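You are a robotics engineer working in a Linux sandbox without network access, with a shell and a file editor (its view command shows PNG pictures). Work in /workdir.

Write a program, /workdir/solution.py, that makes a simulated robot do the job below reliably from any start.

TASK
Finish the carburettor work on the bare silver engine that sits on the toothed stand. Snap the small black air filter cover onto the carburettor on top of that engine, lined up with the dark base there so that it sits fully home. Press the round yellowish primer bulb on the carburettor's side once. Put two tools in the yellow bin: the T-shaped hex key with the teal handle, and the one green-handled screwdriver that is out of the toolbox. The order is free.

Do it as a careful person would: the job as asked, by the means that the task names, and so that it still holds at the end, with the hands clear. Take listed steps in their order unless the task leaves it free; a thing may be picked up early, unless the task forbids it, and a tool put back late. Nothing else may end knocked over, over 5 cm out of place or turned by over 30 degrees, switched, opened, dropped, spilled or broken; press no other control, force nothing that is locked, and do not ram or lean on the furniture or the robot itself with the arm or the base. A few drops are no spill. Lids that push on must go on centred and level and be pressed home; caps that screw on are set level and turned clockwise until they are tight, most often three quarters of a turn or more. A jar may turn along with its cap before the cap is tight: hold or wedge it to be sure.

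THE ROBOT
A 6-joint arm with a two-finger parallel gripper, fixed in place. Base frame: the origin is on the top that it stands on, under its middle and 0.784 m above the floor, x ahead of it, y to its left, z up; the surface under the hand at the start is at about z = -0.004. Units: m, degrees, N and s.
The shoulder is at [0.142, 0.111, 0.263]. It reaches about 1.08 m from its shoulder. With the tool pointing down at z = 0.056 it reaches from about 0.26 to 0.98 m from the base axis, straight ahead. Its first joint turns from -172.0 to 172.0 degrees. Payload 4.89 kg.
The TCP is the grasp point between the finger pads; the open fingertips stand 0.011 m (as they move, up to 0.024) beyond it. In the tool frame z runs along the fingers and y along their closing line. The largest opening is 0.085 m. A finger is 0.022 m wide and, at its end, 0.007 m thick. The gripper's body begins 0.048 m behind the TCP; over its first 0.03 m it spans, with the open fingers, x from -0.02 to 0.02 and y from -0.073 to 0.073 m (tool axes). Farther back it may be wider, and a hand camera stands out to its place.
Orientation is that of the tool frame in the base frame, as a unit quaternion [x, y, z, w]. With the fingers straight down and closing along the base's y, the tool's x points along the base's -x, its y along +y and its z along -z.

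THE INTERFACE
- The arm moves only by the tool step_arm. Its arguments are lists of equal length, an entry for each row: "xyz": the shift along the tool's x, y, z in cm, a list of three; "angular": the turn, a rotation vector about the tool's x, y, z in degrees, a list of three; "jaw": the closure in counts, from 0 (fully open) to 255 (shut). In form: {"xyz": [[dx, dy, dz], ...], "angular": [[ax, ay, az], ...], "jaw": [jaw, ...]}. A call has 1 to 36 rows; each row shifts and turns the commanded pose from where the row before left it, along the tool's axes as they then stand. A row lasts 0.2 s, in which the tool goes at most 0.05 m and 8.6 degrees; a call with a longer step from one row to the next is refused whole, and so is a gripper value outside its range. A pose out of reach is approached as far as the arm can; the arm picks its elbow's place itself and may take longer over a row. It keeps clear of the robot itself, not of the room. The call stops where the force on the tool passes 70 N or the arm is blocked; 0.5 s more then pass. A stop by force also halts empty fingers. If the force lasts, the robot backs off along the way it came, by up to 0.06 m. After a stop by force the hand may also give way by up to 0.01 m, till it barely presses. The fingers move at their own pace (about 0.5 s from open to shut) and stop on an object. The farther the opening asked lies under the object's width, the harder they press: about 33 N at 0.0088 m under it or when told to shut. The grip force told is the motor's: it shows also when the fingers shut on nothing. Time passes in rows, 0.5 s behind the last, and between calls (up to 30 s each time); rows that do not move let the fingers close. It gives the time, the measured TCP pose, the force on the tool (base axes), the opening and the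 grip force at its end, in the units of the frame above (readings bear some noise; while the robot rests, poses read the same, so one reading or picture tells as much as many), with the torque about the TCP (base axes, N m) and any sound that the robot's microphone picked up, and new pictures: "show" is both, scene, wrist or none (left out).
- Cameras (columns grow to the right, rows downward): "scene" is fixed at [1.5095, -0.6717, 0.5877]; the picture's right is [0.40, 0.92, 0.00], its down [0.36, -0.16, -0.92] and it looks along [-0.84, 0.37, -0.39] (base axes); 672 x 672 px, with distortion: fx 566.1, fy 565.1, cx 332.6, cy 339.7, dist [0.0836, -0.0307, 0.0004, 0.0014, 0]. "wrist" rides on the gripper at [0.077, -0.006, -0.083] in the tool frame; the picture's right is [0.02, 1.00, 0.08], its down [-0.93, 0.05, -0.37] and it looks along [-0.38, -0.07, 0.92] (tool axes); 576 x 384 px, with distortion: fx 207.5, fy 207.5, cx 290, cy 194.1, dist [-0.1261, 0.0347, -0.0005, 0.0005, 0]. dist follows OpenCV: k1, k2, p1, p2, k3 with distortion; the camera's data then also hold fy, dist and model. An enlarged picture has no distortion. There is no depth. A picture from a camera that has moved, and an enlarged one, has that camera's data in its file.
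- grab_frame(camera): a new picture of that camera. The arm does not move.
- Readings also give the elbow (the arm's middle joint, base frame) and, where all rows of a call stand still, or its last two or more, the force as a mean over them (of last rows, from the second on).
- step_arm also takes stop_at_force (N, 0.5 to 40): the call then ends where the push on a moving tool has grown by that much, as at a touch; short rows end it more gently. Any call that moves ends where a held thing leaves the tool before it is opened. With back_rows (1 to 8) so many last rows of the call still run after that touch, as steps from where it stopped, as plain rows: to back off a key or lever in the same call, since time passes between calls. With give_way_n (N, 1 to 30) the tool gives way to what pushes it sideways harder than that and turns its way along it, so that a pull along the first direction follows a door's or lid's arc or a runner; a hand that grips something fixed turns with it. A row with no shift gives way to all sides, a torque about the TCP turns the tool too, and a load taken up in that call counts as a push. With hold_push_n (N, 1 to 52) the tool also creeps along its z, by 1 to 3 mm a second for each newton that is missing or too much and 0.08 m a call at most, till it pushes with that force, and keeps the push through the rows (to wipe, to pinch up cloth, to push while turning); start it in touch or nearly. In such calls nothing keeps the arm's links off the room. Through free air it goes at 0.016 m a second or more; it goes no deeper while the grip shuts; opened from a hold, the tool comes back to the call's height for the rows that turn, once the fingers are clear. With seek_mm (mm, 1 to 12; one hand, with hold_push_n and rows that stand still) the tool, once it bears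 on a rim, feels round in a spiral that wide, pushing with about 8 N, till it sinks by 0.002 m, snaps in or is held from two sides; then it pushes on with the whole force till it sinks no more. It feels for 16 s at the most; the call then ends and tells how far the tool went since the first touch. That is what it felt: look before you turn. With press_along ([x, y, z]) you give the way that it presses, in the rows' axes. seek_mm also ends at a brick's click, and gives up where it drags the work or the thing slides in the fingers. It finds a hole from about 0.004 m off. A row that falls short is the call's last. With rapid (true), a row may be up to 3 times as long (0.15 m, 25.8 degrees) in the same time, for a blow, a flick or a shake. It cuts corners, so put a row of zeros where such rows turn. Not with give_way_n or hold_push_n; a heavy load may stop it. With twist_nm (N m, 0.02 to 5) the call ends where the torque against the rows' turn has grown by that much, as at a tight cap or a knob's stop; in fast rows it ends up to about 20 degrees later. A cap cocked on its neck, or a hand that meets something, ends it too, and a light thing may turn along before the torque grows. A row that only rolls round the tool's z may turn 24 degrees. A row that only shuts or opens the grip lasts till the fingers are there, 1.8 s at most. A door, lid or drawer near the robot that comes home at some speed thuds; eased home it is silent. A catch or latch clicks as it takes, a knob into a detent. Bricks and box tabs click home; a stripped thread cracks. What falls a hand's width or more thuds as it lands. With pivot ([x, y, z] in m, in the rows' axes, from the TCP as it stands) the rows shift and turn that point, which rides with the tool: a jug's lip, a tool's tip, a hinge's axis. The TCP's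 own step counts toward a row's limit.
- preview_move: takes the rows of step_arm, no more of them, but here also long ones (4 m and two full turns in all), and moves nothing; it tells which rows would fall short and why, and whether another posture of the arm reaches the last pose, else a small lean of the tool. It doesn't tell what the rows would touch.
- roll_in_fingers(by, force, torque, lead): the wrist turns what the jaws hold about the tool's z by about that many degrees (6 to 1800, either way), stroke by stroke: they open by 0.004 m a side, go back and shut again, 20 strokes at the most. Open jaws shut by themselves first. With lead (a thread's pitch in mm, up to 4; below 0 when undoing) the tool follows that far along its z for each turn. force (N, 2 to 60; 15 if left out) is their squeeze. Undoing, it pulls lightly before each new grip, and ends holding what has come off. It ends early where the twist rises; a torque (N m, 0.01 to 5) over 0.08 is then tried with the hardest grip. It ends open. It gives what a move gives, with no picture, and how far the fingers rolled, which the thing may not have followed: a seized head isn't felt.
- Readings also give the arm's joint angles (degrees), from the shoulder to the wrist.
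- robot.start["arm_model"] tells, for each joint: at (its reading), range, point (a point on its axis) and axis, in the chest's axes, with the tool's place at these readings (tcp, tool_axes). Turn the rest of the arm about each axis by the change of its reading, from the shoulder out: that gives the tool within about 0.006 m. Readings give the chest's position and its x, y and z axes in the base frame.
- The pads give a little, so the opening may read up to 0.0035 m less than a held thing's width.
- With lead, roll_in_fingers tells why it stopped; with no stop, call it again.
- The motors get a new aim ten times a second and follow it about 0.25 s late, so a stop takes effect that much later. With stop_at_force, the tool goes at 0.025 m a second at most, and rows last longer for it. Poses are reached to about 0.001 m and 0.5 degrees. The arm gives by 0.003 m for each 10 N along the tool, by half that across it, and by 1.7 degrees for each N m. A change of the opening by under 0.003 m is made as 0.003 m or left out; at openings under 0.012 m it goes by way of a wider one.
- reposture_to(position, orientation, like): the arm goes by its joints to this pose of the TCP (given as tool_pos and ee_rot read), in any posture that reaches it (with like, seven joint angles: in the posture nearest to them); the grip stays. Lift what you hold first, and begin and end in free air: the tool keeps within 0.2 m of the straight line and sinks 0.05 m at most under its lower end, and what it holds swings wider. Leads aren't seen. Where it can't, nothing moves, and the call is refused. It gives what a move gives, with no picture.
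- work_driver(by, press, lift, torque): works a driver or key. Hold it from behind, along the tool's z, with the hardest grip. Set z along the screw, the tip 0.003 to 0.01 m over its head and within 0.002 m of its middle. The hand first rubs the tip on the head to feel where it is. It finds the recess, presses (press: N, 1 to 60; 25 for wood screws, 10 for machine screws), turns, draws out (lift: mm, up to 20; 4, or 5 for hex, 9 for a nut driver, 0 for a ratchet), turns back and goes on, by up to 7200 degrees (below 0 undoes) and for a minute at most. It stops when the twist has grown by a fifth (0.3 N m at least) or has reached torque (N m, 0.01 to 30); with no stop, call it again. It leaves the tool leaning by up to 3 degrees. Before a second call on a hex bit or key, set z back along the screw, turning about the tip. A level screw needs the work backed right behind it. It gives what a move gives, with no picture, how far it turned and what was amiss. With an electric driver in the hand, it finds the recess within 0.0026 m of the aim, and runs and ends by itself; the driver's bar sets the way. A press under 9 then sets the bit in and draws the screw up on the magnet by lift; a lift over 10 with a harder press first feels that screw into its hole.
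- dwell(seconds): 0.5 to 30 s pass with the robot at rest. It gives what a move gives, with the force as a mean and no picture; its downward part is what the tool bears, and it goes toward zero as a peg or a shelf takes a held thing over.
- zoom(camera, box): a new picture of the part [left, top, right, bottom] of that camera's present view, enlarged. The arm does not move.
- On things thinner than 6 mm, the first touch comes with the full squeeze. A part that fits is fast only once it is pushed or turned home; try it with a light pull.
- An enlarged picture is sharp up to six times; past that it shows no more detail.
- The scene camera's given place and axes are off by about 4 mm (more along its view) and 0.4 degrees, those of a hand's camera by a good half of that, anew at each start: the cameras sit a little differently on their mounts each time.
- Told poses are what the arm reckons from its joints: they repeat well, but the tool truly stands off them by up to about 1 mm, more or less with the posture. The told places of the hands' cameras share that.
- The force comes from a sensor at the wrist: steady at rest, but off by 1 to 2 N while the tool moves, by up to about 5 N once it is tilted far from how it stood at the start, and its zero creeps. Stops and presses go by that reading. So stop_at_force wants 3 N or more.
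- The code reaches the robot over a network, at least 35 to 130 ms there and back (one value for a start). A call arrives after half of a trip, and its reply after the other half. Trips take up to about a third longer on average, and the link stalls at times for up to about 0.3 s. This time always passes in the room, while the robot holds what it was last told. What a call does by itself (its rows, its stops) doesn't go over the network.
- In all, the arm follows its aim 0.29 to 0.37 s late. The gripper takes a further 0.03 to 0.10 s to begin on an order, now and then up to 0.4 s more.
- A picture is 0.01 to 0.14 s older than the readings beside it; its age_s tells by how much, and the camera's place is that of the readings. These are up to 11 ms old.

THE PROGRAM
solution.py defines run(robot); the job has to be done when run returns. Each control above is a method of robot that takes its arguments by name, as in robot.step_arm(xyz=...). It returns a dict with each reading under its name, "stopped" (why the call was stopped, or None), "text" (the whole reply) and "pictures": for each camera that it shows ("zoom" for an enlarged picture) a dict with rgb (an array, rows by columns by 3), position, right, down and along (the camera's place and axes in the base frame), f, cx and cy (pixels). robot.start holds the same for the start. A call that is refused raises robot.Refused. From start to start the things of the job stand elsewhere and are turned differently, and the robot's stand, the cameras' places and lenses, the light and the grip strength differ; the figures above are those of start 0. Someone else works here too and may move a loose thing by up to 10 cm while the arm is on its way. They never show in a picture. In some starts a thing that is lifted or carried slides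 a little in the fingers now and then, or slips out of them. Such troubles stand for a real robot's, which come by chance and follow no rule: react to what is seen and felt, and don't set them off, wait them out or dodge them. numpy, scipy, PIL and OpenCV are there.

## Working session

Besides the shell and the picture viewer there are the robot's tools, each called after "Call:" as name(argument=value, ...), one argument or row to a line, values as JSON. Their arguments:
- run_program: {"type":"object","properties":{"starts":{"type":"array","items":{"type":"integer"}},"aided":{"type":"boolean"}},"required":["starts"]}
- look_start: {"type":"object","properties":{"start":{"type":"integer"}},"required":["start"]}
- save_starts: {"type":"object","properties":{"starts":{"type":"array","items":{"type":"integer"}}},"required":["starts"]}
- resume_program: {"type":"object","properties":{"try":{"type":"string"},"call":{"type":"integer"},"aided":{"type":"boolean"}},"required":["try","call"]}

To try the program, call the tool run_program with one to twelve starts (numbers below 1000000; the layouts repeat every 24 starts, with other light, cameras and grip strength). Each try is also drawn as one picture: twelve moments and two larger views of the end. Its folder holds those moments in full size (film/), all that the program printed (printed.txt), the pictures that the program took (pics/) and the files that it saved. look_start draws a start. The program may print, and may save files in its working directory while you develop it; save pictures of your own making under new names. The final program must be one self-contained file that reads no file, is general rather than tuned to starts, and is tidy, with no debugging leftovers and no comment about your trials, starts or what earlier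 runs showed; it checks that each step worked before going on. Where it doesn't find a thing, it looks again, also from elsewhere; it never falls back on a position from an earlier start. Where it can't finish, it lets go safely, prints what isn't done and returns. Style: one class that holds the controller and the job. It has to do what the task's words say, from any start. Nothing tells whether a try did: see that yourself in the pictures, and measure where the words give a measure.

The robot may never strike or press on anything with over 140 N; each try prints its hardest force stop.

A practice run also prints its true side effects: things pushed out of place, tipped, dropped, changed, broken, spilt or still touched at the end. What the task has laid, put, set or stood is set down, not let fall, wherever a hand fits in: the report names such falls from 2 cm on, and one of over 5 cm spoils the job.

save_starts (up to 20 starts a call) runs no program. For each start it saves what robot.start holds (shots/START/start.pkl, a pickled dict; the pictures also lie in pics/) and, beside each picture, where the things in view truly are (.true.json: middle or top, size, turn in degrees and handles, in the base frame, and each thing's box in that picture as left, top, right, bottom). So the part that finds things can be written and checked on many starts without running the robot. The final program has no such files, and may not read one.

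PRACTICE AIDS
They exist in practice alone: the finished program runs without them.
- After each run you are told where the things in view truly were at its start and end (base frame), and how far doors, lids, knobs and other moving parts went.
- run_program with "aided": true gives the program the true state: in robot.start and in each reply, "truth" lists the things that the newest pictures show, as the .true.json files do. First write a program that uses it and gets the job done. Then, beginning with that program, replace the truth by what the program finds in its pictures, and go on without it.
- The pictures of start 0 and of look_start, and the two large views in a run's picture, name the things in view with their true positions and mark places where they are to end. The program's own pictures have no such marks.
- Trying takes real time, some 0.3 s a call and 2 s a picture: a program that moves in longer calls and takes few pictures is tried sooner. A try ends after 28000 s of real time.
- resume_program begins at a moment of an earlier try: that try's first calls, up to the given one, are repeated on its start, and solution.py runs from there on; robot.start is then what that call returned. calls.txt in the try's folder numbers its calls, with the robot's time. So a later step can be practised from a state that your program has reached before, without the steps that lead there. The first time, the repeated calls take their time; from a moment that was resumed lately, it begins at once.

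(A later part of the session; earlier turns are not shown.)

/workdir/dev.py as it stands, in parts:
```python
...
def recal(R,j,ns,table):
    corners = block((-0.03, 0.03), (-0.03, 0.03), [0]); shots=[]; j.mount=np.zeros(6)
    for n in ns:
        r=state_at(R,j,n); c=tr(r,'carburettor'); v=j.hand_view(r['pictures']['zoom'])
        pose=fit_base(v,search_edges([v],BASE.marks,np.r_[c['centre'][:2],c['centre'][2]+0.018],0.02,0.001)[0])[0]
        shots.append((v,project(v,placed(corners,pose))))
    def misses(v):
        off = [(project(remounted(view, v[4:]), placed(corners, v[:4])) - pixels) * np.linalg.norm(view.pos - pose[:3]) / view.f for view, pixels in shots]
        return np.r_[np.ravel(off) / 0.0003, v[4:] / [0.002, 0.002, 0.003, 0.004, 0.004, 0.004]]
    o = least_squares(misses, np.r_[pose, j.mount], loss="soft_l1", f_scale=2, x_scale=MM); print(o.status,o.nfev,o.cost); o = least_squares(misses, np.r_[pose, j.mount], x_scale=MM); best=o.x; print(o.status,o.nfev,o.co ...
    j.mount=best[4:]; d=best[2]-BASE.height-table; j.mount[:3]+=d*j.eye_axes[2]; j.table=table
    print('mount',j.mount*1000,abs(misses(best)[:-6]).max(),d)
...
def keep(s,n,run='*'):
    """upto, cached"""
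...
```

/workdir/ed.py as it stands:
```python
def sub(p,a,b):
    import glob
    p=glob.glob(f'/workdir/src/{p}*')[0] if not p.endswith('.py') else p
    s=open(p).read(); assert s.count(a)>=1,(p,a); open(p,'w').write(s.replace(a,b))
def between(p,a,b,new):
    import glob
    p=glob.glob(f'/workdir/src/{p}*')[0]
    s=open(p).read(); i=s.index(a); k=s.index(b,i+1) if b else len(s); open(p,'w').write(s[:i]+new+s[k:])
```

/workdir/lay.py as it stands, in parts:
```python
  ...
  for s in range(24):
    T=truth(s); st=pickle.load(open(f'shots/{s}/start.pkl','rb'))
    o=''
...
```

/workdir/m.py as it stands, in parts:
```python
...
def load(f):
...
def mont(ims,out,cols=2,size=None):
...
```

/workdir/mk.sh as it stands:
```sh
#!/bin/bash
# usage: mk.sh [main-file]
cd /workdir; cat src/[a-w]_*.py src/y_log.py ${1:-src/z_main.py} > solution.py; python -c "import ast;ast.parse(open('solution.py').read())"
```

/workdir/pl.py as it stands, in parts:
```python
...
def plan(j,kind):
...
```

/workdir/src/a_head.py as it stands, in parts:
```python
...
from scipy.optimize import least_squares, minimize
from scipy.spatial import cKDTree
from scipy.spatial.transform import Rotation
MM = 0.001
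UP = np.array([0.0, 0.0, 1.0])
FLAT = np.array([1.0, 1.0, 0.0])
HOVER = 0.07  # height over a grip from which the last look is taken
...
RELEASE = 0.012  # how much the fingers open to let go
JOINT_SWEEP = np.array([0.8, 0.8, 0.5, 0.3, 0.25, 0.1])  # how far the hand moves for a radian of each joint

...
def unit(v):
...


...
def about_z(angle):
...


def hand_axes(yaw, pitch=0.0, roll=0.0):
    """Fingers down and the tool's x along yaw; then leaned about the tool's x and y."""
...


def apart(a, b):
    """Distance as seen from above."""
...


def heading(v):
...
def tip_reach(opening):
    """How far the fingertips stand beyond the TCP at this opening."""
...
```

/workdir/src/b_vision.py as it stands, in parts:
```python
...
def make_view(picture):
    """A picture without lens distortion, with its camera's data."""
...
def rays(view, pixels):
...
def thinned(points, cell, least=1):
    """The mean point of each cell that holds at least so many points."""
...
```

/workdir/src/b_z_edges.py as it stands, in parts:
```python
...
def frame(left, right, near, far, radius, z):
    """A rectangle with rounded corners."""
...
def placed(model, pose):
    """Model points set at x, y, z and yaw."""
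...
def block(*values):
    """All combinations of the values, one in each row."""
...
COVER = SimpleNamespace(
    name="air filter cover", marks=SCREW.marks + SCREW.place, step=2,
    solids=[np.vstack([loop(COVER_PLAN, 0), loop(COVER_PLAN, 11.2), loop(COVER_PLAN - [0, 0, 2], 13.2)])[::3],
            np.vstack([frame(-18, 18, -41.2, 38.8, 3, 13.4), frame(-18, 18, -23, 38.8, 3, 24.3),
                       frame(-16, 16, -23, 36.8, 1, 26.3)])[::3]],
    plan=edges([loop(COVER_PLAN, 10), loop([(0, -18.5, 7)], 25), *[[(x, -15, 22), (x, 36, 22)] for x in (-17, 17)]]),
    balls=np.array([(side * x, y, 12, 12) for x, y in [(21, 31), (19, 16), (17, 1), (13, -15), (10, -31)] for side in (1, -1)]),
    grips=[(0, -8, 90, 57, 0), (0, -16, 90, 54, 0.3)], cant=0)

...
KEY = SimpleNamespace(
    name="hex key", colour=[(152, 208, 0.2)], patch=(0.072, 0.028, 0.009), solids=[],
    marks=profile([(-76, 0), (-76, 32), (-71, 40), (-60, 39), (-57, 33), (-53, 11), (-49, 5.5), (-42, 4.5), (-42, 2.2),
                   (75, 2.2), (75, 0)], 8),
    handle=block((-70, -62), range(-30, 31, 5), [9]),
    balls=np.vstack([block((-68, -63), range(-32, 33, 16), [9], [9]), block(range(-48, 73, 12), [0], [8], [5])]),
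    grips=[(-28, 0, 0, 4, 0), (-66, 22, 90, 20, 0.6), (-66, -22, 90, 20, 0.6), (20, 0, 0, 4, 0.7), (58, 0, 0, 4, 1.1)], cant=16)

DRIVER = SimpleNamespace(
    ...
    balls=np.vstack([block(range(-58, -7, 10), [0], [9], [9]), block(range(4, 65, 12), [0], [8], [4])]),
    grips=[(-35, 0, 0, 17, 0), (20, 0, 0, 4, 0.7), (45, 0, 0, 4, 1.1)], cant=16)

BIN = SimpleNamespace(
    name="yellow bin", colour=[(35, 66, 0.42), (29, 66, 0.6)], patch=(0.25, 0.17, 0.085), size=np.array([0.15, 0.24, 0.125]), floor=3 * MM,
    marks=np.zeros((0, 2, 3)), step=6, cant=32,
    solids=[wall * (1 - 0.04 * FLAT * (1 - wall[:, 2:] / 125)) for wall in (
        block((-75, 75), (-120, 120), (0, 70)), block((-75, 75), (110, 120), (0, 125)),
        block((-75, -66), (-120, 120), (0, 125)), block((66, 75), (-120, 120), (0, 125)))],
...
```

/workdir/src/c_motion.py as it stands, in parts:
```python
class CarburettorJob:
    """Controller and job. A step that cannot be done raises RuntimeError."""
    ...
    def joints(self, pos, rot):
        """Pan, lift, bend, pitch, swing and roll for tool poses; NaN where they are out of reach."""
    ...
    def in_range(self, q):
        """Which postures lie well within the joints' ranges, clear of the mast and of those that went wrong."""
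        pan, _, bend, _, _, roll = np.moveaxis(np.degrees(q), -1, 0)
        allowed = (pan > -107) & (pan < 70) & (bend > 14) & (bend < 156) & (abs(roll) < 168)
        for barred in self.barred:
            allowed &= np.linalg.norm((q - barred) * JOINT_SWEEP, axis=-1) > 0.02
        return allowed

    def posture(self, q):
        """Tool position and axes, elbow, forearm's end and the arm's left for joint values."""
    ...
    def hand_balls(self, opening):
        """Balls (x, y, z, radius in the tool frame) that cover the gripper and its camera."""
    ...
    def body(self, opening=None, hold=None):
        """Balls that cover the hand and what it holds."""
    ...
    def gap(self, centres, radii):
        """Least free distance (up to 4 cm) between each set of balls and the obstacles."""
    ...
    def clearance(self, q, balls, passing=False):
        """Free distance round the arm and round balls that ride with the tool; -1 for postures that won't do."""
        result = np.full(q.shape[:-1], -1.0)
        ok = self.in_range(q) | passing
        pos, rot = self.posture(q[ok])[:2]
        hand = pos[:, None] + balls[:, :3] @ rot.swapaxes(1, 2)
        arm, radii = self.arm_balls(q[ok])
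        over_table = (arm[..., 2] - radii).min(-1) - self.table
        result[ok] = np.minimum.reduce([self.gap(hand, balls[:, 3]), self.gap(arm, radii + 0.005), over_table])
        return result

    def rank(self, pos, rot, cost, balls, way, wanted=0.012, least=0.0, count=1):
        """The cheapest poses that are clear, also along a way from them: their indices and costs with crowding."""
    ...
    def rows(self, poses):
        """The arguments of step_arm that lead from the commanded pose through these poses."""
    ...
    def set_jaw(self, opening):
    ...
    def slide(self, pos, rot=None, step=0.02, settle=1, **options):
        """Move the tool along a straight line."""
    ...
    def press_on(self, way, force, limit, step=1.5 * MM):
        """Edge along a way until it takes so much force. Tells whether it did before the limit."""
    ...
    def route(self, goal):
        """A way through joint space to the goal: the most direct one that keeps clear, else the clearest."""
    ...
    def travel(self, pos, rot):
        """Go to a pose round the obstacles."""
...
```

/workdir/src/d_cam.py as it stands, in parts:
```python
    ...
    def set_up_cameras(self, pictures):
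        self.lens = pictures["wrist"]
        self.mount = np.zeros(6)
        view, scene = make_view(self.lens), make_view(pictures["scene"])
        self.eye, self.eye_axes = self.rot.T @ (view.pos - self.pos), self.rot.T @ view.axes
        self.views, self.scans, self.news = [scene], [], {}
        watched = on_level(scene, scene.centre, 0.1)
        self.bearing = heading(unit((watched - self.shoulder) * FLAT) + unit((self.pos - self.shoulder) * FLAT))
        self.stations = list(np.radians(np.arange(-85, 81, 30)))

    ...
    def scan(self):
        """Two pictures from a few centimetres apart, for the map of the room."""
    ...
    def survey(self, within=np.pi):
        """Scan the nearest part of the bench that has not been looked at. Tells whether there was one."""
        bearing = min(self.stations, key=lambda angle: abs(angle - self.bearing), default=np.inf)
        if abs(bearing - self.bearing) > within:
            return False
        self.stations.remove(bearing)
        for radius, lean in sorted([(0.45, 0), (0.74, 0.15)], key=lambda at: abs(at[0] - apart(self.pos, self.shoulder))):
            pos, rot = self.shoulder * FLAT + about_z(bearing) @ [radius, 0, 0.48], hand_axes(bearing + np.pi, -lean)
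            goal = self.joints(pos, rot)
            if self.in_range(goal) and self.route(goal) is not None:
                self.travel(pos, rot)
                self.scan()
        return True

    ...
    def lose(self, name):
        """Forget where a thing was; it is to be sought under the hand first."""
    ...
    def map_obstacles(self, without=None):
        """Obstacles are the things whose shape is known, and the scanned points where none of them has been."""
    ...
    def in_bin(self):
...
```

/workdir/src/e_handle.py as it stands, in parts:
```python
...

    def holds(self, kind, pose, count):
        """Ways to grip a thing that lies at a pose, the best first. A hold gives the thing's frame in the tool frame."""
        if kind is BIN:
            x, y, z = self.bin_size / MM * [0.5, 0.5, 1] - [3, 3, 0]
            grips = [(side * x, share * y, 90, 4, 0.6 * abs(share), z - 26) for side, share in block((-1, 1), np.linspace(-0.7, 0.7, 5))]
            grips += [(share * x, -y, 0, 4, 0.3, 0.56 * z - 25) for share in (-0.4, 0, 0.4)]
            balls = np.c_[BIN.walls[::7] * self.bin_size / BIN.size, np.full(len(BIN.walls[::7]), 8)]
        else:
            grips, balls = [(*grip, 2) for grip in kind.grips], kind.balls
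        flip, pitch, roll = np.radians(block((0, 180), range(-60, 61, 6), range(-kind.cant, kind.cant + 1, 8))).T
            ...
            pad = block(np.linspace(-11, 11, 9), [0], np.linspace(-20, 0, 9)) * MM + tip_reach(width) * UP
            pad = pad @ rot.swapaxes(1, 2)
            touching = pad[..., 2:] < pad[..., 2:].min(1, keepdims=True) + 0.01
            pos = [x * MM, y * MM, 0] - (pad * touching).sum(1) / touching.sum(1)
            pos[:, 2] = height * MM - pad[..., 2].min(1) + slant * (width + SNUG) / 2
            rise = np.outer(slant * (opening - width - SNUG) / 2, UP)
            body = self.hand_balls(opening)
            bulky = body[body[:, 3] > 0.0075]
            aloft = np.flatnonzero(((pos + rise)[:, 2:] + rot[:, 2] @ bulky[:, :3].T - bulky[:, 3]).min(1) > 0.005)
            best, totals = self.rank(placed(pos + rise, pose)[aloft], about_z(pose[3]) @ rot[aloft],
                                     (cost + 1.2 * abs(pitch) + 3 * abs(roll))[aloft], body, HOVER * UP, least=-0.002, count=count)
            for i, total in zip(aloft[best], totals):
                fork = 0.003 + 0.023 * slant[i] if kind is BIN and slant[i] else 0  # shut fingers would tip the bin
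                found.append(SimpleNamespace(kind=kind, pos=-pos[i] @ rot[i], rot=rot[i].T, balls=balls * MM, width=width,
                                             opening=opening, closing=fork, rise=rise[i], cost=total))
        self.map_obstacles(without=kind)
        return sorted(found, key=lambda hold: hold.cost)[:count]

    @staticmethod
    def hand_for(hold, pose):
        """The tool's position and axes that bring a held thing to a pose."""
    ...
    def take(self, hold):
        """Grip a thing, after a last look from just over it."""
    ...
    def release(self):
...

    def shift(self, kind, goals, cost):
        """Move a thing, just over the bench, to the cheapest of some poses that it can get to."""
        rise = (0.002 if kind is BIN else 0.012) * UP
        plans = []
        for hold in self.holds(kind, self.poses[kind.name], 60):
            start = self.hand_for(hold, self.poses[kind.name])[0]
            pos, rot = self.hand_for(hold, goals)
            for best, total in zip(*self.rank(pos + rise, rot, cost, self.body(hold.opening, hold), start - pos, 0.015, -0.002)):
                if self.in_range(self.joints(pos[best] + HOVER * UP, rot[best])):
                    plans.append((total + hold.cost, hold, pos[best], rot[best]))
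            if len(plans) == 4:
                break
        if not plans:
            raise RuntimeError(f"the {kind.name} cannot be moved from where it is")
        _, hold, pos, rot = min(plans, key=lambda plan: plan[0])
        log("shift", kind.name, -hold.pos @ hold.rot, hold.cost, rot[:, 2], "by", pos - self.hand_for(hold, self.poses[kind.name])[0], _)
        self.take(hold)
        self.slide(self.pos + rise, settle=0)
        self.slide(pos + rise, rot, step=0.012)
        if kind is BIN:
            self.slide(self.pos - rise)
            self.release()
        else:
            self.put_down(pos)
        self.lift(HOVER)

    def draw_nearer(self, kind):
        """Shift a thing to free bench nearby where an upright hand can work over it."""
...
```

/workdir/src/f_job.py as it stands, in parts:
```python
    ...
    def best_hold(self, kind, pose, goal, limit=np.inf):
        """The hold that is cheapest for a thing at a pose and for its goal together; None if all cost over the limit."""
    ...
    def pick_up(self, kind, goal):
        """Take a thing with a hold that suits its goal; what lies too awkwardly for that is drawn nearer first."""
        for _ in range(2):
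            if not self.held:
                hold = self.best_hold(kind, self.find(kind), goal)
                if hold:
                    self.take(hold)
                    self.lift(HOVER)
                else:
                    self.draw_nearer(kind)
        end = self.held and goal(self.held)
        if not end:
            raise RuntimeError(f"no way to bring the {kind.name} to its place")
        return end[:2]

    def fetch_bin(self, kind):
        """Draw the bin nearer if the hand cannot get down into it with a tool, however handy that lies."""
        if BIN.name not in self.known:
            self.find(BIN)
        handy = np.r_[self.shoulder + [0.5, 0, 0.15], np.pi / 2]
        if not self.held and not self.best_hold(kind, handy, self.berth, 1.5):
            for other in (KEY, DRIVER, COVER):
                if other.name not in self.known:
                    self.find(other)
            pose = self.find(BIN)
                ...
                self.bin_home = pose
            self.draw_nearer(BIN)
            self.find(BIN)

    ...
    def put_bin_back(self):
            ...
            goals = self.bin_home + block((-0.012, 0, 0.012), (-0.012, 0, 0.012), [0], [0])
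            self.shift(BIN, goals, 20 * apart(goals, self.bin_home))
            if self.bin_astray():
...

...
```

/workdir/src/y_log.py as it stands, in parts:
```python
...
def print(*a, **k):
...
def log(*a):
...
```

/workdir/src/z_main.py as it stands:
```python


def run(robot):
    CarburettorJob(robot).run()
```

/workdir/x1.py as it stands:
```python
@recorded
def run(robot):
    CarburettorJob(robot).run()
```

View /workdir/v/a.png

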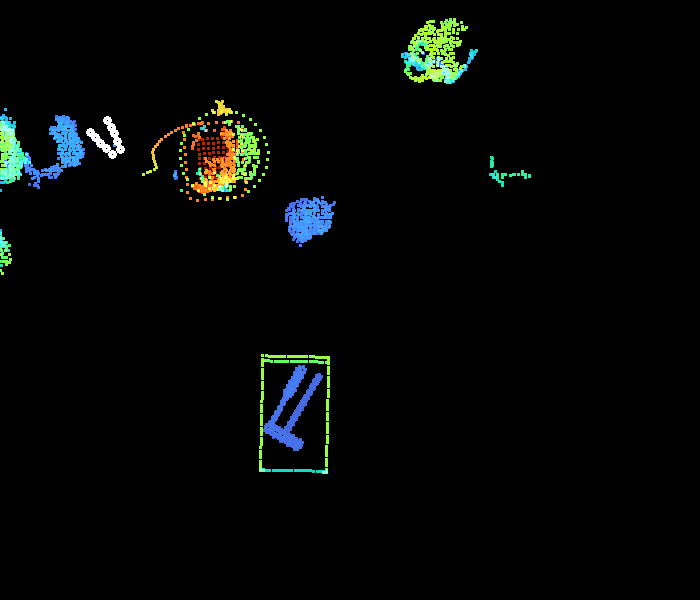

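```bash
cd /workdir && cat x2.py; cat > t.py <<'E'
from dev import *
ims=[]
for s in (0,3,10,13,18,23):
    st=pickle.load(open(f'shots/{s}/start.pkl','rb')); v=make_view(st['pictures']['scene']); print(s,v.pos)
    im=v.rgb[...,::-1].copy()
    for x in range(0,672,50): cv2.line(im,(x,0),(x,10),(0,255,255)); cv2.putText(im,str(x),(x,22),0,0.4,(0,255,255))
    ims.append(im)
mont(ims,'v/a.png',3,(600,600))
E
python t.py
```

```text
@recorded
def run(robot):
    j = CarburettorJob(robot)
    c = next(t for t in robot.start["truth"] if t["name"] == "carburettor")
    yaw = np.radians(c["yaw"])
    base = np.r_[np.array(c["centre"]) + about_z(yaw) @ [-0.0045, -0.0044, 0.0195], yaw]
    j.note(BASE, base)
    az = heading(base[:3] - j.shoulder); R = apart(base, j.shoulder)
    def go(q, n):
        q0 = j.joints(j.pos, j.rot)
        qs = np.vstack([np.linspace(q0, q, n + 1)[1:], q, q])
        j.read(robot.step_arm(**j.rows(list(zip(*j.posture(qs)[:2])))))
        j.pos, j.rot = (j.true_pos, j.true_rot) if j.reply["stopped"] else j.posture(q)[:2]
    first = True
    out = []
    for bend in (25, 50):
        for off in np.arange(-0.075, 0.26, 0.025)[::1 if bend == 25 else -1]:
            q = np.array([az - np.arcsin(off / R), np.radians(32), np.radians(bend), 1.0, 0, 0])
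            go(q, 33 if first else 8); first = False
            for lift in np.arange(32, 5, -0.3):
                q[1] = np.radians(lift)
                cl = j.clearance(q[None], j.body())[0]
                if cl > 0.008: continue
                go(q, 6 if np.linalg.norm(j.posture(q)[0] - j.pos) > 0.02 else 1)
                lag = j.true_pos[2] - j.posture(q)[0][2]
                if "leant" in j.reply["text"] or j.reply["stopped"] or lag > 0.0025:
                    log(bend, round(off, 3), round(lift, 1), "model", cl, "lag", lag, [l for l in j.reply["text"].split("\n") if "leant" in l])
                    out.append((j.joints(j.true_pos, j.true_rot), base))
                    break
            else:
                log(bend, round(off, 3), "none")
            q[1] = np.radians(32); go(q, 10)
            t = next(t for t in robot.grab_frame(camera="scene")["truth"] if t["name"] == "carburettor")
            log("    carb", (np.array(t["centre"]) - c["centre"]) * 1000, t["yaw"] - c["yaw"])
    import pickle; pickle.dump(out, open("touch.pkl", "wb"))
0 [ 1.5095 -0.6717  0.5877]
3 [ 0.1311 -1.1872  0.5277]
10 [ 0.613  -1.5767  0.4634]
13 [1.5976 0.2652 0.6553]
18 [-1.0177 -0.4516  0.7807]
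23 [-0.6504 -1.1997  0.6126]
```

View /workdir/v/a.png

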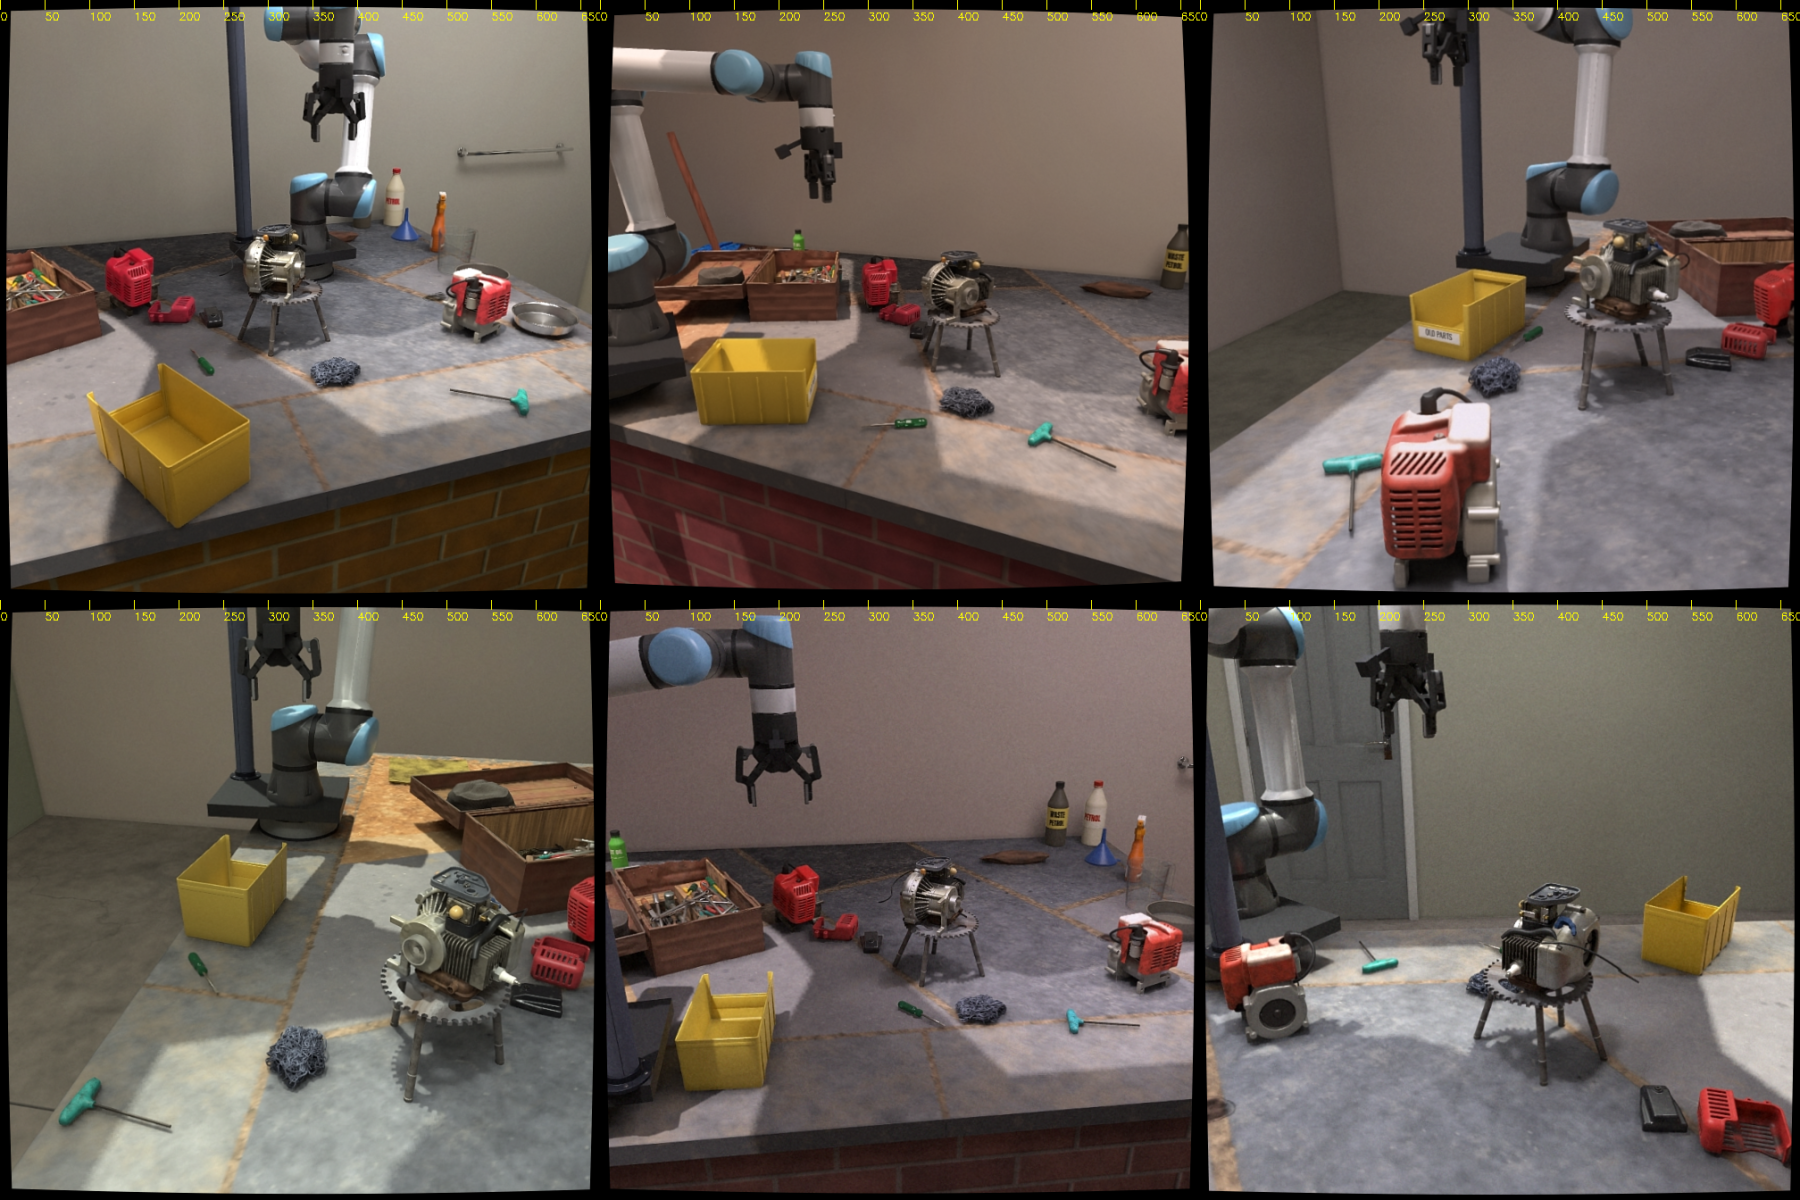

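```bash
cd /workdir && cat > t.py <<'E'
from dev import *
A=[];b=[]
for s,px in ((0,(242,200)),(10,(272,200)),(13,(242,140)),(23,(17,300)),(18,(16,440))):
    st=pickle.load(open(f'shots/{s}/start.pkl','rb')); v=make_view(st['pictures']['scene']); r=unit(rays(v,np.array(px)*1.12)[:2]); n=np.array([-r[1],r[0]]); A.append(n); b.append(n@v.pos[:2])
x=np.linalg.lstsq(np.array(A),np.array(b),rcond=None)[0]; print(x,np.array(A)@x-b)
E
python t.py
cat > x2.py <<'E'
@recorded
def run(robot):
    j = CarburettorJob(robot)
    q0 = j.joints(j.pos, j.rot)
    for lift, bend, pitch, swing in ((15, 30, 20, 0), (30, 60, 0, 0), (50, 90, 0, 0), (70, 100, 0, 0), (90, 110, 0, 0),(105, 120, 0, 0)):
        q1 = np.radians([-90, lift, bend, pitch, swing, np.degrees(q0[5])])
        pans = np.arange(-100, -171, -2.5)
        qs = np.vstack([np.linspace(q0, q1, 7)[1:], [np.r_[np.radians(p), q1[1:]] for p in pans]])
        r = robot.preview_move(**j.rows(list(zip(*j.posture(qs)[:2]))))
        print(lift, bend, r["text"][:500])
E
./mk.sh x2.py
```

```text
[-0.0891 -0.1656] [-0.0068  0.0067 -0.0002 -0.0039 -0.0019]
```

Call:
run_program(
  starts=[23],
  aided=true,
)

```text
start 23: the program ran to its end; ended at 1 s after 6 calls; force stops 0; side effects: none; picture: runs/026_start23/film.png
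truly, at the start (base frame, m): carburettor middle [0.111, -0.767, 0.268], turned 94.0 degrees; primer bulb middle [0.095, -0.728, 0.264], slid to -0.0 (shut 0.0, open 0.006); four millimetre tee hex key middle [0.188, -0.262, 0.007], turned 65.0 degrees; parts bin middle [0.647, -0.835, 0.066], turned 89.0 degrees; short green screwdriver middle [0.379, -0.488, 0.007], turned 89.0 degrees; right carburettor screw middle [0.085, -0.752, 0.265], turned 94.0 degrees; throttle lever middle [0.073, -0.751, 0.264], turned to -0.0 degrees (shut 0.0, open 60.0); choke lever middle [0.148, -0.768, 0.277], turned to 0.0 degrees (shut 0.0, open 40.0); left carburettor screw middle [0.11, -0.767, 0.265], turned 94.0 degrees; intake block middle [0.098, -0.759, 0.239], turned 94.0 degrees; starter cup middle [0.135, -0.765, 0.2], turned to 0.0 degrees (shut 0.0, open 360.0); spark plug boot middle [-0.052, -0.331, 0.152], turned 149.0 degrees; bare engine middle [0.12, -0.768, 0.204], turned 94.0 degrees; ignition lead middle [-0.059, -0.374, 0.129]; spark plug middle [0.027, -0.757, 0.188], turned 94.0 degrees
truly, at the end (base frame, m): carburettor middle [0.111, -0.767, 0.268], turned 94.0 degrees; primer bulb middle [0.095, -0.728, 0.264], slid to -0.0 (shut 0.0, open 0.006); four millimetre tee hex key middle [0.188, -0.262, 0.007], turned 65.0 degrees; parts bin middle [0.647, -0.835, 0.066], turned 89.0 degrees; short green screwdriver middle [0.379, -0.488, 0.007], turned 89.0 degrees; right carburettor screw middle [0.085, -0.752, 0.265], turned 94.0 degrees; throttle lever middle [0.073, -0.751, 0.264], turned to -0.0 degrees (shut 0.0, open 60.0); choke lever middle [0.148, -0.768, 0.277], turned to 0.0 degrees (shut 0.0, open 40.0); left carburettor screw middle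 [0.11, -0.767, 0.265], turned 94.0 degrees; intake block middle [0.098, -0.759, 0.239], turned 94.0 degrees; starter cup middle [0.135, -0.765, 0.2], turned to 0.0 degrees (shut 0.0, open 360.0); spark plug boot middle [-0.052, -0.331, 0.152], turned 149.0 degrees; bare engine middle [0.12, -0.768, 0.204], turned 94.0 degrees; ignition lead middle [-0.059, -0.374, 0.129]; spark plug middle [0.027, -0.757, 0.188], turned 94.0 degrees
truly, parts that move: primer bulb slides from 0 (shut) to 6 (open) mm: -0 at the start, -0 to -0 on the way, -0 at the end; throttle lever turns from 0 (shut) to 60 (open) degrees: -0 at the start, -0 to -0 on the way, -0 at the end; choke lever turns from 0 (shut) to 40 (open) degrees: 0 at the start, 0 to 0 on the way, 0 at the end; starter cup turns from 0 (shut) to 360 (open) degrees: 0 at the start, 0 to 0 on the way, 0 at the end
15 30 would fall short: row 28, 29, 30, 31, 32, 33, 34, 35 (row 28: the arm would meet the robot's body; short by 0.045 m and 3.0 degrees; no clear posture reaches the last pose from here)
30 60 would fall short: row 28, 29, 30, 31, 32, 33, 34, 35 (row 28: the arm would meet the robot's body; short by 0.037 m and 3.0 degrees; no clear posture reaches the last pose from here)
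50 90 would fall short: row 14, 15, 16, 17, 18, 19, 20, 21, 22, 23, 24, 25, 26, 27, 28, 29, 30, 31, 32, 33, 34, 35 (row 14: the arm would meet the robot's body; short by 0.018 m and 1.0 degrees; no clear posture reaches the last pose from here)
70 100 would fall short: row 11, 12, 13, 14, 15, 16, 17, 18, 19, 20, 21, 22, 23, 24, 25, 26, 27, 28, 29, 30, 31, 32, 33, 34, 35 (row 11: the arm would meet the robot's body; short by 0.016 m and 2.0 degrees; no clear posture reaches the last pose from here)
90 110 would fall short: row 14, 15, 16, 17, 18, 19, 20, 21, 22, 23, 24, 25, 26, 27, 28, 29, 30, 31, 32, 33, 34, 35 (row 14: the arm would meet the robot's body; short by 0.024 m and 3.0 degrees; no clear posture reaches the last pose from here; it does with the tool turned by [7.0, 14.0, 0.0] degrees about the base axes)
105 120 would fall short: row 10, 11, 12, 13, 14, 15, 16, 17, 18, 19, 20, 21, 22, 23, 24, 25, 26, 27, 28, 29, 30, 31, 32, 33, 34, 35 (row 10: the arm would meet the robot's body; short by 0.012 m and 2.0 degrees; no clear posture reaches the last pose from here; it does with the tool turned by [14.0, 5.0, 0.0] degrees about the base axes)
```

```bash
cd /workdir && cp -r src /tmp/src_025 && cat > t.py <<'E'
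from ed import *
sub('a_','''JOINT_SWEEP =''','''MAST = np.array([-0.089, -0.166])  # the robot's own mast; the arm's links stay 0.06 m from its axis
JOINT_SWEEP =''')
sub('c_','''Which postures lie well within the joints' ranges, clear of the mast and of those that went wrong.''','''Which postures lie well within the joints' ranges and away from those that went wrong.''')
sub('c_','(pan > -107)','(pan > -145)')
sub('c_','''        result[ok] = np.minimum.reduce([self.gap(hand, balls[:, 3]), self.gap(arm, radii + 0.005), over_table])''',
'''        off_mast = (apart(arm, MAST) - radii).min(-1) - 0.06
        result[ok] = np.minimum.reduce([self.gap(hand, balls[:, 3]), self.gap(arm, radii + 0.005), over_table, off_mast])''')
sub('d_','np.arange(-85, 81, 30)','np.arange(-115, 81, 30)')
sub('d_','if self.in_range(goal) and self.route(goal) is not None:','if self.clearance(goal[None], self.body())[0] > 0 and self.route(goal) is not None:')
sub('b_z','''grips=[(0, -8, 90, 57, 0), (0, -16, 90, 54, 0.3)], cant=0)''','''grips=[(0, 8, 90, 60, 0), (0, 1, 90, 59, 0.3), (0, -5, 90, 58, 0.8)], cant=0, top=(0, 4, 26))''')
sub('b_z','''(58, 0, 0, 4, 1.1)], cant=16)''','''(58, 0, 0, 4, 1.1)],
    cant=16, top=(-66, 0, 17))''')
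sub('b_z','''(45, 0, 0, 4, 1.1)], cant=16)''','''(45, 0, 0, 4, 1.1)], cant=16, top=(-35, 0, 18))''')
sub('e_','''    def holds(self, kind, pose, count):
        """Ways to grip a thing that lies at a pose, the best first. A hold gives the thing's frame in the tool frame."""''',
'''    def holds(self, kind, pose, count, goal=None):
        """Ways to grip a thing at a pose that also reach a goal, the best first. A hold is the thing's frame in the tool's."""
        goal = pose if goal is None else goal''')
sub('e_','''            aloft = np.flatnonzero(((pos + rise)[:, 2:] + rot[:, 2] @ bulky[:, :3].T - bulky[:, 3]).min(1) > 0.005)
''','''            aloft = ((pos + rise)[:, 2:] + rot[:, 2] @ bulky[:, :3].T - bulky[:, 3]).min(1) > 0.005
            aloft = np.flatnonzero(aloft & self.in_range(self.joints(placed(pos, goal) + HOVER * UP, about_z(goal[3]) @ rot)))
''')
sub('e_','''    @staticmethod
    def hand_for''','''    def presses(self, kind, pose, count):
        """Like holds, but with the edge of the shut fingertips only pressed on the thing's top."""
        yaw, pitch = np.radians(block(range(0, 360, 10), range(6, 61, 6))).T
        rot = hand_axes(yaw, pitch)
        pos = np.multiply(kind.top, MM) - rot @ [-0.011, 0, tip_reach(0)]
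        self.map_obstacles(without=kind)
        best = self.rank(placed(pos, pose), about_z(pose[3]) @ rot, pitch, self.hand_balls(0), HOVER * UP, count=count)
        return [SimpleNamespace(kind=kind, pos=-pos[i] @ rot[i], rot=rot[i].T, balls=kind.balls * MM, opening=0, cost=total)
                for i, total in zip(*best)]

    @staticmethod
    def hand_for''')
between('e_','    def shift(','',
'''    def plan_shift(self, holds, goals, cost):
        """The cheapest way to slide a thing to one of some poses: a hold, and the tool's position at the end."""
        plans = []
        for hold in holds:
            start = self.hand_for(hold, self.poses[hold.kind.name])[0]
            pos, rot = self.hand_for(hold, goals)
            reached = np.flatnonzero(self.in_range(self.joints(pos + HOVER * UP, rot)))
            pos, rot = pos[reached], rot[reached]
            for best, total in zip(*self.rank(pos, rot, cost[reached], self.body(hold.opening, hold), start - pos, 0.015, -0.002)):
                plans.append((total + hold.cost, hold, pos[best], rot[best]))
            if len(plans) == 6:
                break
        if not plans:
            raise RuntimeError("no way to slide it")
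        total, hold, pos, rot = min(plans, key=lambda plan: plan[0])
        log("shift", hold.kind.name, -hold.pos @ hold.rot, hold.cost, rot[:, 2], "by", pos - self.hand_for(hold, self.poses[hold.kind.name])[0], total)
        return hold, pos, rot

    def handy_places(self, kind):
        """Poses for a thing on free bench nearby where an upright hand can work over it, with their costs."""
        pose = self.poses[kind.name]
        length, way = block(np.arange(0.04, 0.35, 0.02), np.radians(range(0, 360, 10))).T
        moves = length[:, None] * about_z(way)[..., 0]
        covered = moves[:, None, :2] + self.known[kind.name][::9, :2]
        bench = np.vstack([scan.points[abs(scan.points[:, 2] - self.table) < 0.015] for scan in self.scans])
        bench = np.vstack([thinned(bench * FLAT, 0.04, 15), self.known[kind.name]])[:, :2]
        good = (Delaunay(bench).find_simplex(covered) >= 0).all(1)
        self.map_obstacles(without=kind)
        span = 0.05 if kind is BIN else 0.025
        pos = moves[:, None] + placed(block((-span, span), (-span, span), (0.05, 0.18)), pose)
        rot = hand_axes(heading(self.shoulder - pos).ravel()).reshape(*pos.shape, 3)
        free = np.minimum(self.clearance(self.joints(pos, rot), self.hand_balls(0.03)).min(1), 0.03)
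        cost = 4 * length - 15 * free
        for name in set(self.known) - {kind.name, *self.in_bin()}:
            cost += 8 * np.maximum(0.09 - cKDTree(self.known[name][:, :2]).query(covered)[0].min(1), 0)
        good &= free > 0
        return (pose + np.c_[moves, 0 * way])[good], cost[good]

    def move_bin(self, goals, cost, goal=None):
        """Take the bin by a wall and slide it to the cheapest of some poses."""
        hold, pos, rot = self.plan_shift(self.holds(BIN, self.poses[BIN.name], 60, goal), goals, cost)
        self.take(hold)
        self.slide(self.pos + 0.002 * UP, settle=0)
        self.slide(pos + 0.002 * UP, rot, step=0.012)
        self.slide(self.pos - 0.002 * UP)
        self.release()
        self.lift(HOVER)

    def drag(self, kind):
        """Slide a small thing to where it is easier to take, with the fingertips on its top."""
        goals, cost = self.handy_places(kind)
        hold, end, rot = self.plan_shift(self.presses(kind, self.poses[kind.name], 30), goals, cost)
        start = self.hand_for(hold, self.poses[kind.name])[0]
        self.set_jaw(0)
        self.travel(start + HOVER * UP, rot)
        if not self.slide(start + 0.005 * UP, step=0.005, settle=2, stop_at_force=6) and self.press_on(-UP, 4, 0.012, MM):
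            log("drag from", self.true_pos - start, self.force)
            self.slide(self.pos + end - start, step=0.008)
            log("drag to", self.true_pos - end, self.force)
        self.lose(kind.name)
        self.lift(HOVER)
''')
sub('a_','import cKDTree','import Delaunay, cKDTree')
sub('f_','self.draw_nearer(kind)','self.drag(kind)')
sub('f_','self.draw_nearer(BIN)','self.move_bin(*self.handy_places(BIN))')
sub('f_','self.shift(BIN, goals, 20 * apart(goals, self.bin_home))','self.move_bin(goals, 20 * apart(goals, self.bin_home), self.bin_home)')
sub('f_','self.best_hold(kind, handy, self.berth, 1.5)','self.best_hold(kind, handy, self.berth, 1.5 if self.bin_home is None else 4)')
E
python t.py; ./mk.sh x1.py
cat > t.py <<'E'
from dev import *
for s,n,kind in ((18,59,KEY),(23,236,COVER)):
    j=keep(s,n,'025'); t=time.time()
    goals,cost=j.handy_places(kind); P=j.presses(kind,j.poses[kind.name],30); print(len(goals),len(P),time.time()-t)
    try: j.plan_shift(P,goals,cost)
    except RuntimeError as e: print(e)
    print(time.time()-t)
for s,n in ((46,179),(23,205)):
    j=keep(s,n,'025'); t=time.time()
    goals = j.bin_home + block((-0.012, 0, 0.012), (-0.012, 0, 0.012), [0], [0])
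    H=j.holds(BIN,j.poses[BIN.name],60,j.bin_home); print(len(H))
    try: j.plan_shift(H,goals,20*apart(goals,j.bin_home))
    except RuntimeError as e: print(e)
    print(time.time()-t)
for s,n in ((46,83),(23,73)):
    j=keep(s,n,'025'); t=time.time()
    goals,cost=j.handy_places(BIN)
    H=j.holds(BIN,j.poses[BIN.name],60); print(len(H),len(goals))
    try: j.plan_shift(H,goals,cost)
    except RuntimeError as e: print(e)
    print(time.time()-t)
E
python t.py
```

```text
20 11 0.10465478897094727
[0] shift hex key [-0.0725 -0.0037  0.0418] 0.733 [ 0.1328 -0.6558 -0.7431] by [-0.0417  0.2364  0.    ] 1.243
0.25554490089416504
12 4 0.11811351776123047
[0] shift air filter cover [0.0139 0.009  0.0472] 1.5581 [ 0.7047 -0.5033 -0.5   ] by [-0.1685  0.1414  0.    ] 2.6602
0.18944716453552246
60
[0] shift yellow bin [-0.0692 -0.0423  0.1422] 1.0478 [ 0.1526 -0.2295 -0.9613] by [ 0.1276 -0.1674  0.    ] 1.1404
0.24859619140625
60
[0] shift yellow bin [0.0657 0.0447 0.1435] 0.587 [ 0.3089 -0.0067 -0.9511] by [ 0.0207 -0.2223  0.    ] 0.587
0.27501773834228516
60 47
[0] shift yellow bin [-0.0682 -0.0437  0.1419] 1.1734 [ 0.2388 -0.1704 -0.956 ] by [-0.1685  0.1414  0.    ] 1.6473
1.6007797718048096
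60 23
[0] shift yellow bin [0.065  0.0445 0.1436] 0.587 [ 0.3089 -0.0067 -0.9511] by [-0.1532  0.1286  0.    ] 1.011
0.5196101665496826
```

Call:
run_program(
  starts=[18,23,22,11],
  aided=true,
)

```text
start 18: the program ran to its end; ended at 401 s after 191 calls; force stops 0; side effects: none; picture: runs/027_start18/film.png
truly, at the start (base frame, m): carburettor middle [0.35, -0.81, 0.262], turned -130.0 degrees; primer bulb middle [0.334, -0.849, 0.258], slid to -0.0 (shut 0.0, open 0.006); four millimetre tee hex key middle [0.033, -1.108, 0.001], turned -108.0 degrees; parts bin middle [0.1, -0.329, 0.05], turned 83.0 degrees; short green screwdriver middle [0.145, -0.731, 0.001], turned -143.0 degrees
truly, at the end (base frame, m): carburettor middle [0.351, -0.809, 0.262], turned -131.0 degrees; primer bulb middle [0.334, -0.848, 0.258], slid to -0.0 (shut 0.0, open 0.006); four millimetre tee hex key middle [0.113, -0.342, 0.005], turned -168.0 degrees; parts bin middle [0.1, -0.329, 0.05], turned 83.0 degrees; short green screwdriver middle [0.082, -0.323, 0.004], turned -158.0 degrees; air filter cover middle [0.351, -0.803, 0.296], turned 50.0 degrees; choke lever middle [0.325, -0.783, 0.271], turned to 0.0 degrees (shut 0.0, open 40.0); intake block middle [0.355, -0.825, 0.233], turned -130.0 degrees; starter cup middle [0.331, -0.795, 0.194], turned to 0.0 degrees (shut 0.0, open 360.0); bare engine middle [0.345, -0.803, 0.197], turned -129.0 degrees; stop switch wire middle [0.433, -0.753, 0.204]; sprocket engine stand middle [0.345, -0.819, 0.062], turned -95.0 degrees; oily cotton rag middle [0.13, -0.856, 0.007]
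truly, parts that move: primer bulb slides from 0 (shut) to 6 (open) mm: -0 at the start, -0 to 6 on the way, -0 at the end; choke lever turns from 0 (shut) to 40 (open) degrees: 0 at the start, 0 to 0 on the way, 0 at the end; starter cup turns from 0 (shut) to 360 (open) degrees: 0 at the start, 0 to 0 on the way, 0 at the end; red pliers handle turns from 0 (shut) to 32 (open) degrees: 0 at the start, 0 to 0 on the way, 0 at the end; throttle lever turns from 0 (shut) to 60 (open) degrees: -0 at the start, -0 to -0 on the way, -0 at the end; teal pliers handle turns from 0 (shut) to 32 (open) degrees: -0 at the start, -0 to -0 on the way, -0 at the end; toolbox lid turns from 0 (shut) to 180 (open) degrees: 180 at the start, 180 to 180 on the way, 180 at the end; toolbox hasp turns from 186 (shut) to 0 (open) degrees: -0 at the start, -0 to -0 on the way, -0 at the end

start 23: the program ran to its end; ended at 479 s after 235 calls; force stops 0; side effects: none; picture: runs/027_start23/film.png
truly, at the start (base frame, m): carburettor middle [0.111, -0.767, 0.268], turned 94.0 degrees; primer bulb middle [0.095, -0.728, 0.264], slid to -0.0 (shut 0.0, open 0.006); four millimetre tee hex key middle [0.188, -0.262, 0.007], turned 65.0 degrees; parts bin middle [0.647, -0.835, 0.066], turned 89.0 degrees; short green screwdriver middle [0.379, -0.488, 0.007], turned 89.0 degrees; right carburettor screw middle [0.085, -0.752, 0.265], turned 94.0 degrees; throttle lever middle [0.073, -0.751, 0.264], turned to -0.0 degrees (shut 0.0, open 60.0); choke lever middle [0.148, -0.768, 0.277], turned to 0.0 degrees (shut 0.0, open 40.0); left carburettor screw middle [0.11, -0.767, 0.265], turned 94.0 degrees; intake block middle [0.098, -0.759, 0.239], turned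 94.0 degrees; starter cup middle [0.135, -0.765, 0.2], turned to 0.0 degrees (shut 0.0, open 360.0); spark plug boot middle [-0.052, -0.331, 0.152], turned 149.0 degrees; bare engine middle [0.12, -0.768, 0.204], turned 94.0 degrees; ignition lead middle [-0.059, -0.374, 0.129]; spark plug middle [0.027, -0.757, 0.188], turned 94.0 degrees
truly, at the end (base frame, m): carburettor middle [0.11, -0.769, 0.268], turned 94.0 degrees; primer bulb middle [0.095, -0.729, 0.264], slid to -0.0 (shut 0.0, open 0.006); parts bin middle [0.652, -0.835, 0.066], turned 89.0 degrees; air filter cover middle [0.115, -0.773, 0.302], turned -86.0 degrees; choke lever middle [0.147, -0.769, 0.277], turned to 0.0 degrees (shut 0.0, open 40.0); throttle lever middle [0.072, -0.753, 0.264], turned to -0.0 degrees (shut 0.0, open 60.0); intake block middle [0.098, -0.76, 0.239], turned 94.0 degrees; starter cup middle [0.135, -0.765, 0.2], turned to -0.0 degrees (shut 0.0, open 360.0); bare engine middle [0.119, -0.769, 0.204], turned 94.0 degrees; stop switch wire middle [0.091, -0.866, 0.21]; spark plug middle [0.027, -0.758, 0.188], turned 94.0 degrees; sprocket engine stand middle [0.109, -0.757, 0.068], turned 129.0 degrees
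truly, parts that move: primer bulb slides from 0 (shut) to 6 (open) mm: -0 at the start, -0 to 6 on the way, -0 at the end; throttle lever turns from 0 (shut) to 60 (open) degrees: -0 at the start, -0 to -0 on the way, -0 at the end; choke lever turns from 0 (shut) to 40 (open) degrees: 0 at the start, 0 to 0 on the way, 0 at the end; starter cup turns from 0 (shut) to 360 (open) degrees: 0 at the start, 0 to 0 on the way, -0 at the end

start 22: the program ran to its end; ended at 455 s after 247 calls; force stops 0; side effects: none; picture: runs/027_start22/film.png
truly, at the start (base frame, m): carburettor middle [0.482, -0.22, 0.268], turned 54.0 degrees; primer bulb middle [0.496, -0.18, 0.264], slid to -0.0 (shut 0.0, open 0.006); four millimetre tee hex key middle [0.739, 0.027, 0.007], turned -10.0 degrees; parts bin middle [0.846, -0.695, 0.065], turned -57.0 degrees; short green screwdriver middle [0.877, -0.215, 0.006], turned -24.0 degrees; ignition lead middle [0.604, 0.19, 0.129]; spark plug boot middle [0.637, 0.218, 0.151], turned 109.0 degrees; throttle lever middle [0.463, -0.184, 0.264], turned to -0.0 degrees (shut 0.0, open 60.0); right carburettor screw middle [0.472, -0.192, 0.264], turned 54.0 degrees; spare engine spark plug middle [0.639, 0.225, 0.131], turned 109.0 degrees; second engine cover middle [0.606, 0.277, 0.106], turned 109.0 degrees; left carburettor screw middle [0.482, -0.22, 0.264], turned 54.0 degrees; spark plug middle [0.424, -0.159, 0.188], turned 54.0 degrees; intake block middle [0.477, -0.206, 0.239], turned 54.0 degrees; choke lever middle [0.51, -0.245, 0.277], turned to 0.0 degrees (shut 0.0, open 40.0); spare red engine middle [0.602, 0.264, 0.067], turned 109.0 degrees
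truly, at the end (base frame, m): carburettor middle [0.482, -0.222, 0.268], turned 54.0 degrees; primer bulb middle [0.495, -0.181, 0.264], slid to -0.0 (shut 0.0, open 0.006); parts bin middle [0.848, -0.69, 0.065], turned -50.0 degrees; air filter cover middle [0.483, -0.228, 0.302], turned -126.0 degrees; choke lever middle [0.51, -0.246, 0.277], turned to 0.0 degrees (shut 0.0, open 40.0); right carburettor screw middle [0.472, -0.193, 0.264], turned 54.0 degrees; throttle lever middle [0.462, -0.185, 0.264], turned to -0.0 degrees (shut 0.0, open 60.0); intake block middle [0.477, -0.206, 0.239], turned 54.0 degrees; starter cup middle [0.502, -0.234, 0.2], turned to 0.0 degrees (shut 0.0, open 360.0); bare engine middle [0.488, -0.227, 0.203], turned 54.0 degrees; stop switch wire middle [0.403, -0.283, 0.21]; spark plug middle [0.424, -0.16, 0.188], turned 54.0 degrees; sprocket engine stand middle [0.487, -0.212, 0.068], turned 89.0 degrees
truly, parts that move: primer bulb slides from 0 (shut) to 6 (open) mm: -0 at the start, -0 to 5.7 on the way, -0 at the end; throttle lever turns from 0 (shut) to 60 (open) degrees: -0 at the start, -0 to -0 on the way, -0 at the end; choke lever turns from 0 (shut) to 40 (open) degrees: 0 at the start, 0 to 0 on the way, 0 at the end; starter cup turns from 0 (shut) to 360 (open) degrees: -0 at the start, -0 to -0 on the way, 0 at the end; teal pliers handle turns from 0 (shut) to 32 (open) degrees: -0 at the start, -0 to -0 on the way, -0 at the end
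Trying again: the air filter cover slipped out of the fingers.

start 11: the program ran to its end; ended at 423 s after 232 calls; force stops 0; side effects: none; picture: runs/027_start11/film.png
truly, at the start (base frame, m): carburettor middle [0.522, -0.199, 0.261], turned 58.0 degrees; primer bulb middle [0.533, -0.158, 0.258], slid to -0.0 (shut 0.0, open 0.006); four millimetre tee hex key middle [0.813, 0.165, 0.0], turned 179.0 degrees; parts bin middle [0.889, -0.508, 0.049], turned -23.0 degrees; short green screwdriver middle [0.914, -0.257, 0.0], turned 31.0 degrees; stop switch wire middle [0.448, -0.267, 0.204]; left carburettor screw middle [0.522, -0.198, 0.258], turned 58.0 degrees; throttle lever middle [0.5, -0.164, 0.258], turned to -0.0 degrees (shut 0.0, open 60.0); choke lever middle [0.552, -0.221, 0.27], turned to 0.0 degrees (shut 0.0, open 40.0); red engine cover screw middle [0.241, -0.556, 0.126], turned 35.0 degrees; intake block middle [0.516, -0.184, 0.233], turned 58.0 degrees; spark plug boot middle [0.21, -0.594, 0.152], turned 35.0 degrees; ignition lead middle [0.17, -0.573, 0.134]; engine cover middle [0.248, -0.554, 0.094], turned 35.0 degrees; red stop wire middle [0.163, -0.557, 0.118]; bare engine middle [0.529, -0.205, 0.197], turned 58.0 degrees
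truly, at the end (base frame, m): carburettor middle [0.522, -0.2, 0.261], turned 59.0 degrees; primer bulb middle [0.532, -0.159, 0.258], slid to -0.0 (shut 0.0, open 0.006); four millimetre tee hex key middle [0.883, -0.494, 0.004], turned 98.0 degrees; parts bin middle [0.893, -0.505, 0.049], turned -22.0 degrees; short green screwdriver middle [0.934, -0.472, 0.004], turned -77.0 degrees; air filter cover middle [0.524, -0.206, 0.295], turned -122.0 degrees; choke lever middle [0.553, -0.222, 0.27], turned to 0.0 degrees (shut 0.0, open 40.0); throttle lever middle [0.5, -0.165, 0.258], turned to -0.0 degrees (shut 0.0, open 60.0); intake block middle [0.516, -0.185, 0.233], turned 59.0 degrees; starter cup middle [0.543, -0.211, 0.194], turned to 0.0 degrees (shut 0.0, open 360.0); bare engine middle [0.528, -0.205, 0.197], turned 59.0 degrees; stop switch wire middle [0.449, -0.267, 0.204]; spark plug middle [0.459, -0.143, 0.182], turned 59.0 degrees; sprocket engine stand middle [0.527, -0.19, 0.062], turned 93.0 degrees
truly, parts that move: primer bulb slides from 0 (shut) to 6 (open) mm: -0 at the start, -0 to 6 on the way, -0 at the end; throttle lever turns from 0 (shut) to 60 (open) degrees: -0 at the start, -0 to -0 on the way, -0 at the end; choke lever turns from 0 (shut) to 40 (open) degrees: 0 at the start, 0 to 0 on the way, 0 at the end; starter cup turns from 0 (shut) to 360 (open) degrees: 0 at the start, 0 to 0 on the way, 0 at the end; red pliers handle turns from 0 (shut) to 32 (open) degrees: 0 at the start, 0 to 0 on the way, 0 at the end
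```

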